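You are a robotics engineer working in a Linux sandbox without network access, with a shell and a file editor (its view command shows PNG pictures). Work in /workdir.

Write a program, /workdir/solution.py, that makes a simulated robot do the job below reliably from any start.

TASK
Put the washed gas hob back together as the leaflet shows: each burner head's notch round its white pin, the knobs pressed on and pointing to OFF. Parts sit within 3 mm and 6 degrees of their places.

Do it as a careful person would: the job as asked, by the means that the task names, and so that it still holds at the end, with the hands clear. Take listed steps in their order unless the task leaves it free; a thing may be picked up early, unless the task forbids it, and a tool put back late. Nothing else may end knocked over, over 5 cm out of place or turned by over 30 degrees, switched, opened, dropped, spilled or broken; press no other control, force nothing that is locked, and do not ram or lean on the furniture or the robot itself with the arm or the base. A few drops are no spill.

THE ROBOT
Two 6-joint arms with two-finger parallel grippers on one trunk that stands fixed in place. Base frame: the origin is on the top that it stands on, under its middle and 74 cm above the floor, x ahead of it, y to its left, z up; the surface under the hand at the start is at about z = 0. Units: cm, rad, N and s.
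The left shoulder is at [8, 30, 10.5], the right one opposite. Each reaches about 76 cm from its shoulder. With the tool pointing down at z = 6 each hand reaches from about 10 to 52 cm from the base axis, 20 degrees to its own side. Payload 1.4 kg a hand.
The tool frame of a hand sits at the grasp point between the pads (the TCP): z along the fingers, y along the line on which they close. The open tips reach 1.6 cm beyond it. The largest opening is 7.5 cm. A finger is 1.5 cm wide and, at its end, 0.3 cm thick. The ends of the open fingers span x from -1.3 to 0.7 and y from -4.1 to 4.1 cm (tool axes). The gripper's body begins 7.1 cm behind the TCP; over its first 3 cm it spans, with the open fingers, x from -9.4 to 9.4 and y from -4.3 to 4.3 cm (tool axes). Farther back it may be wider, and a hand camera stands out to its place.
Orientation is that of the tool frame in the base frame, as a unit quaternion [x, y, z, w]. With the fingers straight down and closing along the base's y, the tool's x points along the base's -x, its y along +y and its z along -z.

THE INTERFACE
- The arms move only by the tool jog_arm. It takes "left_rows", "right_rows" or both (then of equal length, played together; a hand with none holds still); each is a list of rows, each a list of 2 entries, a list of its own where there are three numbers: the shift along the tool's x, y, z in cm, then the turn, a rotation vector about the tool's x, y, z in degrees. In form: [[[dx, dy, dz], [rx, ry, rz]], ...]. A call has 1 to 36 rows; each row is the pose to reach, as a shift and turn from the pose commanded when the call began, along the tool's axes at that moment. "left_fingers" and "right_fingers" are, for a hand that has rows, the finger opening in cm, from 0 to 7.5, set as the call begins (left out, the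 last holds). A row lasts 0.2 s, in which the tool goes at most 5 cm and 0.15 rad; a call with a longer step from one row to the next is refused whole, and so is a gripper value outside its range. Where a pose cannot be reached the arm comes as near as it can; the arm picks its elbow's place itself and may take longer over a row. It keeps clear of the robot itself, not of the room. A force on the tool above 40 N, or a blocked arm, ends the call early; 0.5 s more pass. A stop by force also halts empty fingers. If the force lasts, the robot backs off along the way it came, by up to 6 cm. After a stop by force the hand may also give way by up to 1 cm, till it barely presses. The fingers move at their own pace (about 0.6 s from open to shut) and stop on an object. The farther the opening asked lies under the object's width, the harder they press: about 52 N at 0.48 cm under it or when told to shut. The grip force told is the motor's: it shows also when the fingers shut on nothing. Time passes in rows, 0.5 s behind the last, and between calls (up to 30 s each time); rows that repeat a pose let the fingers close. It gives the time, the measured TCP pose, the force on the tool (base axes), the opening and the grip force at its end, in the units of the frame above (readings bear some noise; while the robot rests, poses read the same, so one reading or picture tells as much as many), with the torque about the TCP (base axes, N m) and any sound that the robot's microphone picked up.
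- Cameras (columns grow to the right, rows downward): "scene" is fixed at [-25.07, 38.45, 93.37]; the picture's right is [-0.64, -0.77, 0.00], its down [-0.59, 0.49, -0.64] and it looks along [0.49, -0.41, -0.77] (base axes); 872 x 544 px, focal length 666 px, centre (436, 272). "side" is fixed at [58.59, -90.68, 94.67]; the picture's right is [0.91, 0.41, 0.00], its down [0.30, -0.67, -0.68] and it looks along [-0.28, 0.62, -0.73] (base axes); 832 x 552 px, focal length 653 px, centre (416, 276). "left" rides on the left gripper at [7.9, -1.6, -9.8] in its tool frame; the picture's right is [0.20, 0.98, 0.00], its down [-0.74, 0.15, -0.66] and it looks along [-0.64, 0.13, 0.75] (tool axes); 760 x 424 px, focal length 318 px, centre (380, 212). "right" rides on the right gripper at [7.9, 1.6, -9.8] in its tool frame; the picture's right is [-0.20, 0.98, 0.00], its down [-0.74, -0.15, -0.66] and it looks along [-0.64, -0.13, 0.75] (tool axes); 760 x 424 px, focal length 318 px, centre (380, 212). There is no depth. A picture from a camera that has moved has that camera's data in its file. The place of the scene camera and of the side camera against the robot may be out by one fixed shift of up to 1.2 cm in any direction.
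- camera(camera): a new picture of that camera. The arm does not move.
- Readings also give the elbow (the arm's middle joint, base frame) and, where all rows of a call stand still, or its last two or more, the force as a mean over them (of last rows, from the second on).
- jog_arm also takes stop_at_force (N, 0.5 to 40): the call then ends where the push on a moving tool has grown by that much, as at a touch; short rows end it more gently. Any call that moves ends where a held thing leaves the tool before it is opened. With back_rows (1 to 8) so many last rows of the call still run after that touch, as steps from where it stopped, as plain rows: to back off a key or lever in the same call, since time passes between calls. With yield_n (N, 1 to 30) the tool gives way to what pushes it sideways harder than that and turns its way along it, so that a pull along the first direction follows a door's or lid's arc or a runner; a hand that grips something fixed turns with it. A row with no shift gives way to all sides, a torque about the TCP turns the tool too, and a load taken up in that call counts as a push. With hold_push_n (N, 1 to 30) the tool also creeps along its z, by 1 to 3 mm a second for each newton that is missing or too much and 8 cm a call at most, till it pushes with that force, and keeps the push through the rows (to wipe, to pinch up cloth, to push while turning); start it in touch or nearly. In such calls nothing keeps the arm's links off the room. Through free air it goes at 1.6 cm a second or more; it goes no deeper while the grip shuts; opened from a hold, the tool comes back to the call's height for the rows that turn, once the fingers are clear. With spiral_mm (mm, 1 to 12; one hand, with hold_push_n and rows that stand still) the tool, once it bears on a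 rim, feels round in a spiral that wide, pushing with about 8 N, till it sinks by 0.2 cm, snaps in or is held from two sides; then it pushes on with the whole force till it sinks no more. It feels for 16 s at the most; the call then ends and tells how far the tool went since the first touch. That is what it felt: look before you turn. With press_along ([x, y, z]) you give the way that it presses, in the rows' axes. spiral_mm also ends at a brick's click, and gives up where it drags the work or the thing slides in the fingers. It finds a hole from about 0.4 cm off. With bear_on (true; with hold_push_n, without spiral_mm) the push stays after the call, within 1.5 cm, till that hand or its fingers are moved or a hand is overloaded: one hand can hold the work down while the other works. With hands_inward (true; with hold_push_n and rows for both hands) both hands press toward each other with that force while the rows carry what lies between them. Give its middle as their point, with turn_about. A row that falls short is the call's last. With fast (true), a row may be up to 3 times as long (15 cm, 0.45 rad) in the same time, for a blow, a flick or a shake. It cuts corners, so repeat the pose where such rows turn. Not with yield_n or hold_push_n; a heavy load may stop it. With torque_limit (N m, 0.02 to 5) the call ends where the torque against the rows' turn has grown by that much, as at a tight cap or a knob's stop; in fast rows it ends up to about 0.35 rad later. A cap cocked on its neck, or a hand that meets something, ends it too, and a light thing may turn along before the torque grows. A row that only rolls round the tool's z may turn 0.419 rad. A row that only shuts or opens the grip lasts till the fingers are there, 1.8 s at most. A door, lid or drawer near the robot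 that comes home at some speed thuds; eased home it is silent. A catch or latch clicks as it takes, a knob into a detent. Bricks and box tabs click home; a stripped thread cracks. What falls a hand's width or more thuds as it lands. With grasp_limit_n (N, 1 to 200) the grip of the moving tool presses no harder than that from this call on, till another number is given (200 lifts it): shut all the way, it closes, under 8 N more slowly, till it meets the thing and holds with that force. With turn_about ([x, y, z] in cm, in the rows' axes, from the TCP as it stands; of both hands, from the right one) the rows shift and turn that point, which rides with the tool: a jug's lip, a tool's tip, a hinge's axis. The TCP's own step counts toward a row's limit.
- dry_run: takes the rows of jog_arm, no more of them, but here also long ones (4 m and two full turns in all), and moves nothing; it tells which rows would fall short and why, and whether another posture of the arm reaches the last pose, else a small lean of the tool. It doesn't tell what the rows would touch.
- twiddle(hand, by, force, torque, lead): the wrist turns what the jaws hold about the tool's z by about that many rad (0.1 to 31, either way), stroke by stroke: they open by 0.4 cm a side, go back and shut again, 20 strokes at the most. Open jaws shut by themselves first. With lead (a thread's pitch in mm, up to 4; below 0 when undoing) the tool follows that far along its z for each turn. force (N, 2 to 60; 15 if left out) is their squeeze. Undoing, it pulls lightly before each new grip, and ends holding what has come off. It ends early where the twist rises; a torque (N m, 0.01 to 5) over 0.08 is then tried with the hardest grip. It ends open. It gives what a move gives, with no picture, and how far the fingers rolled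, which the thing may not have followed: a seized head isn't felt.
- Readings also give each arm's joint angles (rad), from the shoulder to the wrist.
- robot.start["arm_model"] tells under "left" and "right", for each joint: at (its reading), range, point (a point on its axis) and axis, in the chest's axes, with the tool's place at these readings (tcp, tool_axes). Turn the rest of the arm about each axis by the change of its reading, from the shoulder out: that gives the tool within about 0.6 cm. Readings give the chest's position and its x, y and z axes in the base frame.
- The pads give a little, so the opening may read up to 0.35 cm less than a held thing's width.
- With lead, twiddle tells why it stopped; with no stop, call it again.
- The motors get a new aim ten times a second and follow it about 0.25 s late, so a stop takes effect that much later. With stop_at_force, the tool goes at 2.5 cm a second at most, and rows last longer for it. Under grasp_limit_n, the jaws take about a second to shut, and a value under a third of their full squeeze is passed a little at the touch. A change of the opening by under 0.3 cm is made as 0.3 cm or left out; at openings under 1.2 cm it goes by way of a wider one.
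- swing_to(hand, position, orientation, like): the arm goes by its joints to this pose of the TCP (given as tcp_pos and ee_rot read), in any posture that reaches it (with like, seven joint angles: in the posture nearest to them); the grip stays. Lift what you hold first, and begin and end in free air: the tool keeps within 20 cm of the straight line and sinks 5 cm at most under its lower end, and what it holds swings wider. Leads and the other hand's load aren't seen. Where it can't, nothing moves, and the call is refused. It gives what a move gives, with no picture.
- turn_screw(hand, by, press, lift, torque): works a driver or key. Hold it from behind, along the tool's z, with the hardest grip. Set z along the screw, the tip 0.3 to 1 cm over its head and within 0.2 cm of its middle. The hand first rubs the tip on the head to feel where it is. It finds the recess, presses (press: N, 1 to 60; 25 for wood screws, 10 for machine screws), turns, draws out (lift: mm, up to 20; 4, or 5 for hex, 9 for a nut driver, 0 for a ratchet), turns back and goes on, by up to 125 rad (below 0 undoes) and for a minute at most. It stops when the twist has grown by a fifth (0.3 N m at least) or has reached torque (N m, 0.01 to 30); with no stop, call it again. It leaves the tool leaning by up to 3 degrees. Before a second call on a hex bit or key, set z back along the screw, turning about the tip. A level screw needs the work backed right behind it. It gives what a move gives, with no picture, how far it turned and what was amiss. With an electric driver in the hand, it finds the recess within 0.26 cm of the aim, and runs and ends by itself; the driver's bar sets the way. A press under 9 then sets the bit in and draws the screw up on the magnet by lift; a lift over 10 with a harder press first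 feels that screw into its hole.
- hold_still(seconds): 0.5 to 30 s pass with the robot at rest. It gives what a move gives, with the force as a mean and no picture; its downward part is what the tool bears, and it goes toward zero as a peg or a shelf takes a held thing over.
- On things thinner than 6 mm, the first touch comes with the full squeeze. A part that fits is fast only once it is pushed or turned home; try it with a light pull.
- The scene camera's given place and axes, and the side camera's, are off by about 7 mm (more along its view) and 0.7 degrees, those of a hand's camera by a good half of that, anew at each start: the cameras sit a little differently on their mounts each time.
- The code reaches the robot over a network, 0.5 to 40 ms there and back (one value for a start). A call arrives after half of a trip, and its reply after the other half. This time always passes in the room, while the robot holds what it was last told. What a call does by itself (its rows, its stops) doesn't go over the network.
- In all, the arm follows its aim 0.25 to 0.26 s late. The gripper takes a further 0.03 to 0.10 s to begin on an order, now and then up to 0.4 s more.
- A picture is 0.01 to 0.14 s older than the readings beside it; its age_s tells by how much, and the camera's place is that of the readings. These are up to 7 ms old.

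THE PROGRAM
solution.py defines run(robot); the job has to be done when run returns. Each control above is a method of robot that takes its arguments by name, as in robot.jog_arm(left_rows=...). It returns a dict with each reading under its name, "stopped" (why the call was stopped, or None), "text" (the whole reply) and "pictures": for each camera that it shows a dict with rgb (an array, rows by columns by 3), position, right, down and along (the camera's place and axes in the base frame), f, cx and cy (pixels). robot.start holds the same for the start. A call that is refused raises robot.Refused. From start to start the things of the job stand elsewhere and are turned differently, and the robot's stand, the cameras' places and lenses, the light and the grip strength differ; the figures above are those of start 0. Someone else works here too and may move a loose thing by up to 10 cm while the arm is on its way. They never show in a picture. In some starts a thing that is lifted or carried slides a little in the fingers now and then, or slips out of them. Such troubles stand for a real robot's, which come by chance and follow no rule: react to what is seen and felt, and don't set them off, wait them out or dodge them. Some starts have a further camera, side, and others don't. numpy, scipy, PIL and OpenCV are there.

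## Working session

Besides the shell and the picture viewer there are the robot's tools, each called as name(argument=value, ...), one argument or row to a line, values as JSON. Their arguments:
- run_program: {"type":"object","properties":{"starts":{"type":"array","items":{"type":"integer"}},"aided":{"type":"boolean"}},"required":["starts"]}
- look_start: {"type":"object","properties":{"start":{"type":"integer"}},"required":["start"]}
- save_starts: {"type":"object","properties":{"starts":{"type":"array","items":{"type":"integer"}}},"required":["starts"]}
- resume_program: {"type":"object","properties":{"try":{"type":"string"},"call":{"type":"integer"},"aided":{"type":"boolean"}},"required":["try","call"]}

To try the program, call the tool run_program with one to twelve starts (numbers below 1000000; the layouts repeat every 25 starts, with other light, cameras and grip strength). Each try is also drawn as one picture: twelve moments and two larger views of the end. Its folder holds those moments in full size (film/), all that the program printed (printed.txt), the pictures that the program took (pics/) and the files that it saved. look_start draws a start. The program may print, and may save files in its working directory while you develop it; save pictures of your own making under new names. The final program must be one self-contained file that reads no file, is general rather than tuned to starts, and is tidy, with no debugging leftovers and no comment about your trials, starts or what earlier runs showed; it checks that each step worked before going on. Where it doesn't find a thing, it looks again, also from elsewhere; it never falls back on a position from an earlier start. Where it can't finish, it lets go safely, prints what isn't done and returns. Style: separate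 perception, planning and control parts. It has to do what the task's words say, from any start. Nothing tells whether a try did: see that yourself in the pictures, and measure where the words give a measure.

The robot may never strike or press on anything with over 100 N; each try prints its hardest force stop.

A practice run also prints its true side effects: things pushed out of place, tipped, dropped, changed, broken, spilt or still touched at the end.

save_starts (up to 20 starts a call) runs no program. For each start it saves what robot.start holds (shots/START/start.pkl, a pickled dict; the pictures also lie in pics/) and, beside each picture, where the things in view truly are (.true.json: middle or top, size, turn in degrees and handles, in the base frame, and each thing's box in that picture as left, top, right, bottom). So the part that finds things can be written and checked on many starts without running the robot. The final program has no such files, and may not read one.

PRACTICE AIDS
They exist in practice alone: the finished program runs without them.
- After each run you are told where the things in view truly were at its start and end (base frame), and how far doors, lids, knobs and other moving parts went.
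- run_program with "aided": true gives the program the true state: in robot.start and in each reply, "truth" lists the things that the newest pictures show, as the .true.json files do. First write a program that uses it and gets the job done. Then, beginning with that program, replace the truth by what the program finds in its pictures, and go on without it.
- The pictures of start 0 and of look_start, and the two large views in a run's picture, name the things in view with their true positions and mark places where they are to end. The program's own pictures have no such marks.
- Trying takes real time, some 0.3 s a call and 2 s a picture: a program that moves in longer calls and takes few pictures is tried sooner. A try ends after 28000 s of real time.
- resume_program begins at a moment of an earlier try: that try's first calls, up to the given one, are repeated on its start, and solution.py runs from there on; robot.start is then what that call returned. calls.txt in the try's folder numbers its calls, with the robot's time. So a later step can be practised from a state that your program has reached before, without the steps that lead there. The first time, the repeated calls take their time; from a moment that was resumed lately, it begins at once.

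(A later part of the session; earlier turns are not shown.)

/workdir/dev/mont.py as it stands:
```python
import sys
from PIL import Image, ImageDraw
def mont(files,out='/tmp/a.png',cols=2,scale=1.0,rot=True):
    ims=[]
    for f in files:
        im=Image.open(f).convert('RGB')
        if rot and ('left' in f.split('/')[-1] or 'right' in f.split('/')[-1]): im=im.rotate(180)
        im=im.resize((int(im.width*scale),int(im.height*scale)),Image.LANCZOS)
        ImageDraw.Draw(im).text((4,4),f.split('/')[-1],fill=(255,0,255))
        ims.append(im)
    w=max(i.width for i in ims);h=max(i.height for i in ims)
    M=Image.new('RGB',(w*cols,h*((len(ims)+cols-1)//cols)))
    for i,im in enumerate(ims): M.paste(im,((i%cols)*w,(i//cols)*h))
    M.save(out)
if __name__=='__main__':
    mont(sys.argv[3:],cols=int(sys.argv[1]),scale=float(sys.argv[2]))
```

run_program(
  starts=[302,305,308,311,314,317,319,321],
)

```text
start 302: the program ran to its end; ended at 739 s after 407 calls; force stops 0; side effects: none; picture: runs/039_start302/film.png
truly, at the start (base frame, cm): spill ring middle [35.1, 7.8, 0.9], turned -64.0 degrees; large burner head middle [15.9, 1.7, 1.3], turned 170.0 degrees; large burner cap middle [6.8, -48.1, 0.8], turned 83.0 degrees; pan support middle [56.1, 25.0, 3.1], turned -157.0 degrees; spill ring middle [26.8, -47.5, 0.9], turned -31.0 degrees; small burner head middle [36.1, -64.6, 1.3], turned -4.0 degrees; small burner cap middle [20.2, 19.2, 0.8], turned 76.0 degrees; pan support middle [50.7, -64.6, 3.1], turned -101.0 degrees; hob knob middle [23.7, -16.3, 1.5], turned 72.0 degrees; hob knob middle [17.3, -31.0, 1.5], turned -12.0 degrees; new spray plate middle [39.5, 50.5, 0.8], turned -90.0 degrees; limescaled spray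 plate middle [28.5, 50.5, 0.8], turned -90.0 degrees; bearing ring middle [28.5, -81.0, 0.5], turned -90.0 degrees; clamping knob middle [18.5, 51.5, 0.9], turned -90.0 degrees; bearing ring middle [28.5, -88.5, 0.5], turned -90.0 degrees; thumb nut middle [36.5, -85.0, 0.9], turned -90.0 degrees
truly, at the end (base frame, cm): spill ring middle [41.9, -30.5, 5.9], turned -127.0 degrees; large burner head middle [41.9, -11.5, 7.5], turned -90.0 degrees; large burner cap middle [41.8, -11.4, 8.9], turned -138.0 degrees; pan support middle [42.0, -11.5, 8.1], turned -180.0 degrees; spill ring middle [42.0, -11.4, 5.9], turned 3.0 degrees; small burner head middle [42.1, -30.6, 7.5], turned -89.0 degrees; small burner cap middle [42.0, -30.6, 8.9], turned 1.0 degrees; pan support middle [41.8, -30.5, 8.1], turned -89.0 degrees; hob knob middle [29.7, -15.0, 6.7], turned -90.0 degrees; hob knob middle [29.7, -27.0, 6.7], turned -90.0 degrees; clamping knob middle [18.5, 51.5, 0.9], turned -90.0 degrees; limescaled spray plate middle [28.5, 50.5, 0.8], turned -90.0 degrees; new spray plate middle [39.5, 50.5, 0.8], turned -90.0 degrees; spray guard middle [18.5, 79.0, 1.3], turned -90.0 degrees

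start 305: the program ran to its end; ended at 766 s after 427 calls; force stops 0; side effects: none; picture: runs/039_start305/film.png
truly, at the start (base frame, cm): spill ring middle [46.7, -0.1, 0.9], turned -98.0 degrees; large burner head middle [20.4, -7.2, 1.3], turned 137.0 degrees; large burner cap middle [6.0, -57.6, 0.8], turned 98.0 degrees; pan support middle [48.1, 18.2, 3.1], turned -174.0 degrees; spill ring middle [32.2, -57.8, 0.9], turned -74.0 degrees; small burner head middle [19.3, -39.5, 1.3], turned -58.0 degrees; small burner cap middle [19.2, 8.8, 0.8], turned 12.0 degrees; pan support middle [53.1, -71.6, 3.1], turned 40.0 degrees; hob knob middle [27.9, 19.7, 1.5], turned -74.0 degrees; hob knob middle [14.4, -63.0, 1.5], turned 151.0 degrees; new spray plate middle [39.5, 45.5, 0.8], turned -90.0 degrees; limescaled spray plate middle [28.5, 45.5, 0.8], turned -90.0 degrees; clamping knob middle [18.5, 46.5, 0.9], turned -90.0 degrees; spray head leaflet middle [56.4, 60.5, 13.3], turned -90.0 degrees; bearing ring middle [28.5, -86.0, 0.5], turned -90.0 degrees; thumb nut middle [36.5, -90.0, 0.9], turned -90.0 degrees
truly, at the end (base frame, cm): spill ring middle [41.9, -16.5, 5.9], turned -130.0 degrees; large burner head middle [41.9, -16.5, 7.5], turned -90.0 degrees; large burner cap middle [41.8, -16.5, 8.9], turned -151.0 degrees; pan support middle [42.0, -16.6, 8.1], turned -180.0 degrees; spill ring middle [42.0, -35.4, 5.9], turned -40.0 degrees; small burner head middle [42.1, -35.5, 7.5], turned -91.0 degrees; small burner cap middle [42.1, -35.5, 8.9], turned -58.0 degrees; pan support middle [42.1, -35.6, 8.1], turned 0.0 degrees; hob knob middle [29.7, -20.0, 6.7], turned -90.0 degrees; hob knob middle [29.7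, -32.0, 6.7], turned -90.0 degrees; clamping knob middle [18.5, 46.5, 0.9], turned -90.0 degrees; limescaled spray plate middle [28.5, 45.5, 0.8], turned -90.0 degrees; new spray plate middle [39.5, 45.5, 0.8], turned -90.0 degrees; spray guard middle [18.5, 74.0, 1.3], turned -90.0 degrees; scrap tray middle [36.0, 74.0, 1.3], turned -90.0 degrees

start 308: the program ran to its end; ended at 932 s after 493 calls; force stops 0; side effects: none; picture: runs/039_start308/film.png
truly, at the start (base frame, cm): spill ring middle [34.9, 6.0, 0.9], turned 94.0 degrees; large burner head middle [22.1, -16.5, 1.3], turned 53.0 degrees; large burner cap middle [21.0, -47.0, 0.8], turned 1.0 degrees; pan support middle [54.4, 24.1, 3.1], turned 98.0 degrees; spill ring middle [36.1, -53.0, 0.9], turned -128.0 degrees; small burner head middle [19.8, -37.9, 1.3], turned -82.0 degrees; small burner cap middle [17.6, 16.1, 0.8], turned -66.0 degrees; pan support middle [56.5, -69.5, 3.1], turned -107.0 degrees; hob knob middle [21.9, -5.3, 1.5], turned 37.0 degrees; hob knob middle [22.9, -29.6, 1.5], turned -167.0 degrees; new spray plate middle [39.5, 50.5, 0.8], turned -90.0 degrees; limescaled spray plate middle [28.5, 50.5, 0.8], turned -90.0 degrees; bearing ring middle [28.5, -81.0, 0.5], turned -90.0 degrees; clamping knob middle [18.5, 51.5, 0.9], turned -90.0 degrees; thumb nut middle [36.5, -85.0, 0.9], turned -90.0 degrees; bearing ring middle [28.5, -88.5, 0.5], turned -90.0 degrees
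truly, at the end (base frame, cm): spill ring middle [41.9, -11.5, 5.9], turned 58.0 degrees; large burner head middle [41.9, -11.5, 7.5], turned -90.0 degrees; large burner cap middle [41.8, -11.5, 8.9], turned 103.0 degrees; pan support middle [42.1, -11.5, 8.1], turned 90.0 degrees; spill ring middle [41.9, -30.6, 5.9], turned -83.0 degrees; small burner head middle [42.1, -30.5, 7.5], turned -90.0 degrees; small burner cap middle [42.0, -30.5, 8.9], turned -166.0 degrees; pan support middle [41.9, -30.4, 8.1], turned 0.0 degrees; hob knob middle [29.7, -27.0, 6.7], turned -91.0 degrees; hob knob middle [29.7, -15.0, 6.7], turned -90.0 degrees; clamping knob middle [18.5, 51.5, 0.9], turned -90.0 degrees; limescaled spray plate middle [28.5, 50.5, 0.8], turned -90.0 degrees; new spray plate middle [39.5, 50.5, 0.8], turned -90.0 degrees; spray guard middle [18.5, 79.0, 1.3], turned -90.0 degrees
Trying again: the small burner head isn't where it was.
Trying again: the small burner head isn't where it was.
Trying again: the small burner head isn't where it was.
Trying again: the small burner head isn't where it was.
Trying again: there is no way to bring the small burner head to its place.

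start 311: the program ran to its end; ended at 758 s after 419 calls; force stops 0; side effects: none; picture: runs/039_start311/film.png
truly, at the start (base frame, cm): spill ring middle [42.8, 65.3, 0.9], turned 168.0 degrees; large burner head middle [27.7, 68.7, 1.3], turned -45.0 degrees; large burner cap middle [22.6, 35.5, 0.8], turned 119.0 degrees; pan support middle [38.2, 85.7, 3.1], turned -66.0 degrees; spill ring middle [36.9, 11.5, 0.9], turned -163.0 degrees; small burner head middle [16.6, 21.1, 1.3], turned 45.0 degrees; small burner cap middle [19.0, 69.0, 0.8], turned -98.0 degrees; pan support middle [37.5, -9.2, 3.1], turned -90.0 degrees; hob knob middle [18.9, 44.9, 1.5], turned -47.0 degrees; hob knob middle [16.6, 54.7, 1.5], turned -167.0 degrees; end plug middle [44.1, -27.8, 1.0], turned -115.0 degrees; thumb nut middle [36.5, -25.0, 0.9], turned -90.0 degrees; end plug middle [44.1, -20.7, 1.0], turned -65.0 degrees; bearing ring middle [28.5, -28.5, 0.5], turned -90.0 degrees; bearing ring middle [28.5, -21.0, 0.5], turned -90.0 degrees; hob leaflet middle [64.3, 37.5, 13.3], turned -89.0 degrees
truly, at the end (base frame, cm): spill ring middle [41.9, 48.5, 5.9], turned 129.0 degrees; large burner head middle [42.1, 48.5, 7.5], turned -88.0 degrees; large burner cap middle [42.1, 48.5, 8.9], turned 160.0 degrees; pan support middle [42.1, 48.5, 8.1], turned -91.0 degrees; spill ring middle [41.9, 29.5, 5.9], turned -148.0 degrees; small burner head middle [41.9, 29.5, 7.5], turned -90.0 degrees; small burner cap middle [42.0, 29.5, 8.9], turned -168.0 degrees; pan support middle [42.1, 29.5, 8.1], turned -90.0 degrees; hob knob middle [29.7, 45.0, 6.7], turned -90.0 degrees; hob knob middle [29.7, 33.0, 6.7], turned -90.0 degrees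; bearing ring middle [28.5, -28.5, 0.5], turned -90.0 degrees; wash arm middle [27.0, -55.0, 1.2], turned -90.0 degrees; bearing ring middle [28.5, -21.0, 0.5], turned -90.0 degrees; thumb nut middle [36.5, -25.0, 0.9], turned -90.0 degrees; end plug middle [44.1, -27.8, 1.0], turned -115.0 degrees; end plug middle [44.1, -20.7, 1.0], turned -65.0 degrees

start 314: the program ran to its end; ended at 801 s after 460 calls; force stops 0; side effects: none; picture: runs/039_start314/film.png
truly, at the start (base frame, cm): spill ring middle [37.3, 3.9, 0.9], turned -103.0 degrees; large burner head middle [7.9, -15.1, 1.3], turned -43.0 degrees; large burner cap middle [7.9, -45.4, 0.8], turned -29.0 degrees; pan support middle [41.5, 23.2, 3.1], turned 80.0 degrees; spill ring middle [51.2, -58.5, 0.9], turned 55.0 degrees; small burner head middle [16.4, -30.4, 1.3], turned -140.0 degrees; small burner cap middle [15.0, -5.6, 0.8], turned 37.0 degrees; pan support middle [26.8, -73.2, 3.1], turned -172.0 degrees; hob knob middle [17.2, -20.6, 1.5], turned 167.0 degrees; hob knob middle [18.7, -60.5, 1.5], turned -55.0 degrees; hob leaflet middle [58.4, -25.9, 13.3], turned -88.0 degrees; new spray plate middle [34.5, 45.5, 0.8], turned -90.0 degrees; limescaled spray plate middle [23.5, 45.5, 0.8], turned -90.0 degrees; spray head leaflet middle [51.4, 60.5, 13.3], turned -90.0 degrees
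truly, at the end (base frame, cm): spill ring middle [37.0, -35.5, 5.9], turned 180.0 degrees; large burner head middle [36.9, -16.5, 7.5], turned -89.0 degrees; large burner cap middle [36.8, -16.5, 8.9], turned 101.0 degrees; pan support middle [36.9, -16.4, 8.1], turned 91.0 degrees; spill ring middle [36.9, -16.5, 5.9], turned 134.0 degrees; small burner head middle [37.1, -35.5, 7.5], turned -89.0 degrees; small burner cap middle [37.0, -35.5, 8.9], turned -53.0 degrees; pan support middle [37.1, -35.6, 8.1], turned -179.0 degrees; hob knob middle [24.7, -32.0, 6.7], turned -90.0 degrees; hob knob middle [24.7, -20.0, 6.7], turned -90.0 degrees; limescaled spray plate middle [23.5, 45.5, 0.8], turned -90.0 degrees; new spray plate middle [34.5, 45.5, 0.8], turned -90.0 degrees; scrap tray middle [31.0, 74.0, 1.3], turned -90.0 degrees; spray head leaflet middle [51.4, 60.5, 13.3], turned -90.0 degrees; hob leaflet middle [58.4, -25.9, 13.3], turned -88.0 degrees
Trying again: the fingers don't get round the small burner head.
Trying again: the knob has moved.

start 317: the program ran to its end; ended at 1045 s after 521 calls; force stops 0; side effects: none; picture: runs/039_start317/film.png
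truly, at the start (base frame, cm): spill ring middle [38.6, 67.2, 0.9], turned -144.0 degrees; large burner head middle [18.4, 64.0, 1.3], turned -70.0 degrees; large burner cap middle [30.1, -4.9, 0.8], turned 135.0 degrees; pan support middle [41.2, 90.0, 3.1], turned 63.0 degrees; spill ring middle [28.0, 12.4, 0.9], turned -51.0 degrees; small burner head middle [9.6, 5.8, 1.3], turned 14.0 degrees; small burner cap middle [23.2, 82.8, 0.8], turned -82.0 degrees; pan support middle [57.1, 2.4, 3.1], turned 68.0 degrees; hob knob middle [23.4, 35.0, 1.5], turned 2.0 degrees; hob knob middle [18.9, 42.4, 1.5], turned -14.0 degrees; end plug middle [44.1, -27.8, 1.0], turned -115.0 degrees; thumb nut middle [36.5, -25.0, 0.9], turned -90.0 degrees; end plug middle [44.1, -20.7, 1.0], turned -65.0 degrees; bearing ring middle [28.5, -28.5, 0.5], turned -90.0 degrees; bearing ring middle [28.5, -21.0, 0.5], turned -90.0 degrees; hob leaflet middle [63.3, 45.4, 13.3], turned -88.0 degrees
truly, at the end (base frame, cm): spill ring middle [42.1, 29.5, 5.9], turned 147.0 degrees; large burner head middle [41.9, 48.5, 7.5], turned -91.0 degrees; large burner cap middle [42.0, 48.5, 8.9], turned -136.0 degrees; pan support middle [42.1, 29.4, 8.1], turned 1.0 degrees; spill ring middle [42.0, 48.5, 5.9], turned -8.0 degrees; small burner head middle [42.1, 29.5, 7.5], turned -90.0 degrees; small burner cap middle [42.2, 29.5, 8.9], turned -162.0 degrees; pan support middle [42.0, 48.6, 8.1], turned 180.0 degrees; hob knob middle [29.7, 45.0, 6.7], turned -90.0 degrees; hob knob middle [29.7, 33.0, 6.7], turned -90.0 degrees; bearing ring middle [28.5, -28.5, 0.5], turned -90.0 degrees; wash arm middle [27.0, -55.0, 1.2], turned -90.0 degrees; bearing ring middle [28.5,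 -21.0, 0.5], turned -90.0 degrees; thumb nut middle [36.5, -25.0, 0.9], turned -90.0 degrees; end plug middle [44.1, -27.8, 1.0], turned -115.0 degrees; end plug middle [44.1, -20.7, 1.0], turned -65.0 degrees
Trying again: the left arm was stopped (stopped in row 10 (left hand): the held thing left the tool; the commanded pose is now the measured one).

start 319: the program ran to its end; ended at 776 s after 421 calls; force stops 0; side effects: none; picture: runs/039_start319/film.png
truly, at the start (base frame, cm): spill ring middle [30.9, 3.9, 0.9], turned 124.0 degrees; large burner head middle [14.2, 0.5, 1.3], turned -158.0 degrees; large burner cap middle [33.4, -66.9, 0.8], turned 63.0 degrees; pan support middle [55.1, 20.2, 3.1], turned -47.0 degrees; spill ring middle [41.2, -53.1, 0.9], turned 19.0 degrees; small burner head middle [13.6, -49.7, 1.3], turned 27.0 degrees; small burner cap middle [17.2, 13.6, 0.8], turned 140.0 degrees; pan support middle [48.0, -72.5, 3.1], turned 114.0 degrees; hob knob middle [16.9, -12.3, 1.5], turned 32.0 degrees; hob knob middle [24.3, -46.8, 1.5], turned 72.0 degrees; new spray plate middle [39.5, 45.5, 0.8], turned -90.0 degrees; limescaled spray plate middle [28.5, 45.5, 0.8], turned -90.0 degrees; clamping knob middle [18.5, 46.5, 0.9], turned -90.0 degrees; spray head leaflet middle [56.4, 60.5, 13.3], turned -90.0 degrees; bearing ring middle [28.5, -86.0, 0.5], turned -90.0 degrees; thumb nut middle [36.5, -90.0, 0.9], turned -90.0 degrees
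truly, at the end (base frame, cm): spill ring middle [42.0, -35.5, 5.9], turned 58.0 degrees; large burner head middle [42.0, -16.5, 7.5], turned -91.0 degrees; large burner cap middle [42.1, -16.4, 8.9], turned 134.0 degrees; pan support middle [42.0, -16.5, 8.1], turned -90.0 degrees; spill ring middle [41.9, -16.4, 5.9], turned 68.0 degrees; small burner head middle [42.1, -35.4, 7.5], turned -91.0 degrees; small burner cap middle [42.1, -35.4, 8.9], turned 59.0 degrees; pan support middle [42.1, -35.5, 8.1], turned 90.0 degrees; hob knob middle [29.7, -20.0, 6.7], turned -90.0 degrees; hob knob middle [29.7, -32.0, 6.7], turned -90.0 degrees; clamping knob middle [18.5, 46.5, 0.9], turned -90.0 degrees; limescaled spray plate middle [28.5, 45.5, 0.8], turned -90.0 degrees; new spray plate middle [39.5, 45.5, 0.8], turned -90.0 degrees; spray guard middle [18.5, 74.0, 1.3], turned -90.0 degrees; scrap tray middle [36.0, 74.0, 1.3], turned -90.0 degrees

start 321: the program ran to its end; ended at 882 s after 475 calls; force stops 0; side effects: none; picture: runs/039_start321/film.png
truly, at the start (base frame, cm): spill ring middle [29.9, 5.3, 0.9], turned 169.0 degrees; large burner head middle [11.2, -17.1, 1.3], turned -76.0 degrees; large burner cap middle [21.1, -48.3, 0.8], turned 109.0 degrees; pan support middle [42.0, 26.1, 3.1], turned 157.0 degrees; spill ring middle [38.0, -48.0, 0.9], turned -110.0 degrees; small burner head middle [11.5, -58.6, 1.3], turned -81.0 degrees; small burner cap middle [25.0, 16.6, 0.8], turned -75.0 degrees; pan support middle [43.2, -67.1, 3.1], turned 135.0 degrees; hob knob middle [42.7, 0.7, 1.5], turned -36.0 degrees; hob knob middle [12.4, -39.5, 1.5], turned 23.0 degrees; new spray plate middle [39.5, 50.5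, 0.8], turned -90.0 degrees; limescaled spray plate middle [28.5, 50.5, 0.8], turned -90.0 degrees; bearing ring middle [28.5, -81.0, 0.5], turned -90.0 degrees; thumb nut middle [36.5, -85.0, 0.9], turned -90.0 degrees; bearing ring middle [28.5, -88.5, 0.5], turned -90.0 degrees; spray head leaflet middle [56.4, 65.5, 13.3], turned -90.0 degrees
truly, at the end (base frame, cm): spill ring middle [41.9, -30.5, 5.9], turned 98.0 degrees; large burner head middle [41.9, -11.5, 7.5], turned -89.0 degrees; large burner cap middle [41.9, -11.5, 8.9], turned -151.0 degrees; pan support middle [41.9, -11.5, 8.1], turned 90.0 degrees; spill ring middle [41.9, -11.5, 5.9], turned -77.0 degrees; small burner head middle [42.0, -30.6, 7.5], turned -89.0 degrees; small burner cap middle [42.0, -30.5, 8.9], turned -146.0 degrees; pan support middle [42.0, -30.5, 8.1], turned -90.0 degrees; hob knob middle [29.7, -15.0, 6.7], turned -90.0 degrees; hob knob middle [29.7, -27.0, 6.7], turned -90.0 degrees; clamping knob middle [18.5, 51.5, 0.9], turned -90.0 degrees; limescaled spray plate middle [28.5, 50.5, 0.8], turned -90.0 degrees; new spray plate middle [39.5, 50.5, 0.8], turned -90.0 degrees
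Trying again: the spill ring has moved.
```

```bash
cd /workdir/runs/039_start308; cat /tmp/mont.py; ls pics/*.png | xargs -n1 basename | tr '\n' ' ' | cut -c1-1800; echo; sed -n 140,150p calls.txt | cut -c1-160
```

```text
import sys,glob,os
from PIL import Image,ImageDraw
run=sys.argv[1]; a,b=int(sys.argv[2]),int(sys.argv[3])
fs=[f for f in sorted(glob.glob(f'/workdir/runs/{run}/pics/*.png')) if a<=int(os.path.basename(f).split('_')[0])<=b]
W,H=380,212; cols=4; rows=-(-len(fs)//cols)
im=Image.new('RGB',(W*cols,H*rows))
for i,f in enumerate(fs):
    t=Image.open(f).convert('RGB').resize((W,H)); ImageDraw.Draw(t).text((3,3),os.path.basename(f),fill=(255,0,0)); im.paste(t,(i%cols*W,i//cols*H))
im.save('/tmp/a.png'); print(len(fs))
000_left.png 000_right.png 000_scene.png 000_side.png 004_left.png 007_left.png 011_right.png 014_right.png 015_scene.png 020_scene.png 021_side.png 026_left.png 029_left.png 033_left.png 036_left.png 042_right.png 046_right.png 049_right.png 052_right.png 056_right.png 060_right.png 063_right.png 069_right.png 072_right.png 076_right.png 080_right.png 085_right.png 089_right.png 093_right.png 097_right.png 101_right.png 106_right.png 112_right.png 115_right.png 120_right.png 124_right.png 127_right.png 131_right.png 135_right.png 138_right.png 144_right.png 150_right.png 153_right.png 156_right.png 160_right.png 164_right.png 168_right.png 171_right.png 174_right.png 179_right.png 185_right.png 188_right.png 192_right.png 195_right.png 199_right.png 202_right.png 206_right.png 209_right.png 213_right.png 217_right.png 220_right.png 221_scene.png 222_side.png 225_right.png 228_right.png 229_scene.png 230_side.png 234_right.png 237_right.png 242_right.png 248_right.png 258_right.png 262_right.png 272_right.png 276_right.png 279_right.png 283_right.png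 286_right.png 289_right.png 294_right.png 299_right.png 302_right.png 305_right.png 308_right.png 313_right.png 316_right.png 319_right.png 323_right.png 329_right.png 330_right.png 333_right.png 336_right.png 339_right.png 343_right.png 346_right.png 349_right.png 354_right.png 359_right.png 360_right.png 363_right.png 364_scene.png 365_side.png 369_right.png 372_right.png 375_right.png 378_right.png 382_right.png 385_right.png 389_right.png 393_right.png 394_right.png 397_right.png 401_right.png 404_right.png 409_right.png 412_scene.png 413_side.png 416_right.png 419_right.png 422_right.png 425_right.png 428_right.png 433_left.png 438_left.png 441_left.png 445_left.png 448_left.png 451_left.png 454_left.png 459_left.png 4

140 215.2 s jog_arm
141 215.2 s camera
142 216.8 s dry_run
143 221.1 s jog_arm
144 221.1 s camera
145 222.6 s dry_run
146 226.3 s jog_arm
147 226.3 s camera
148 227.9 s dry_run
149 232.9 s jog_arm
150 237.8 s jog_arm
```

View /workdir/runs/039_start308/film.png

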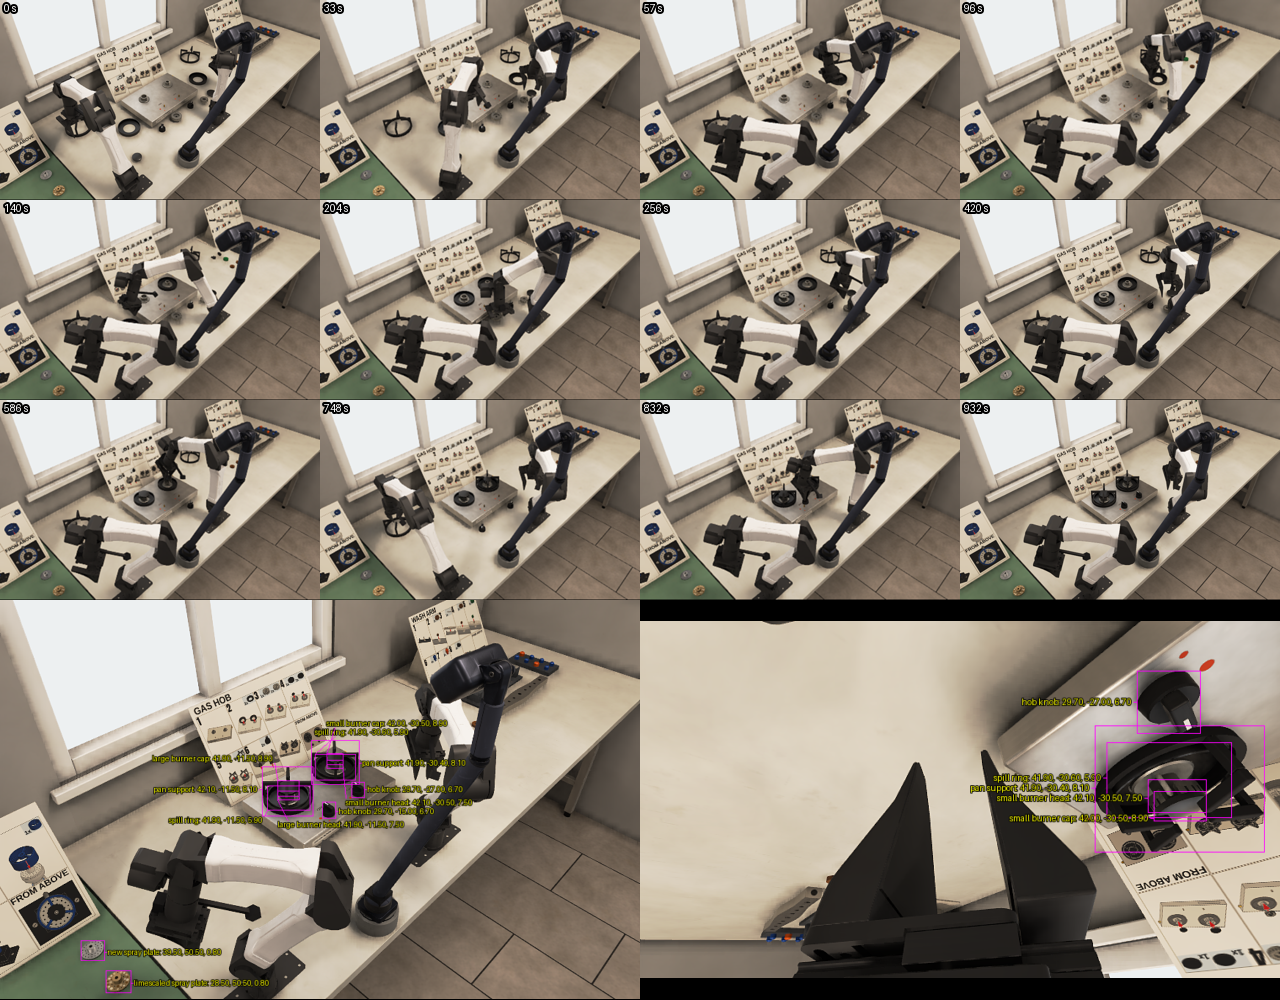

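```bash
cd /workdir/dev; python3 /tmp/mont.py 039_start308 150 262
```

```text
32
```

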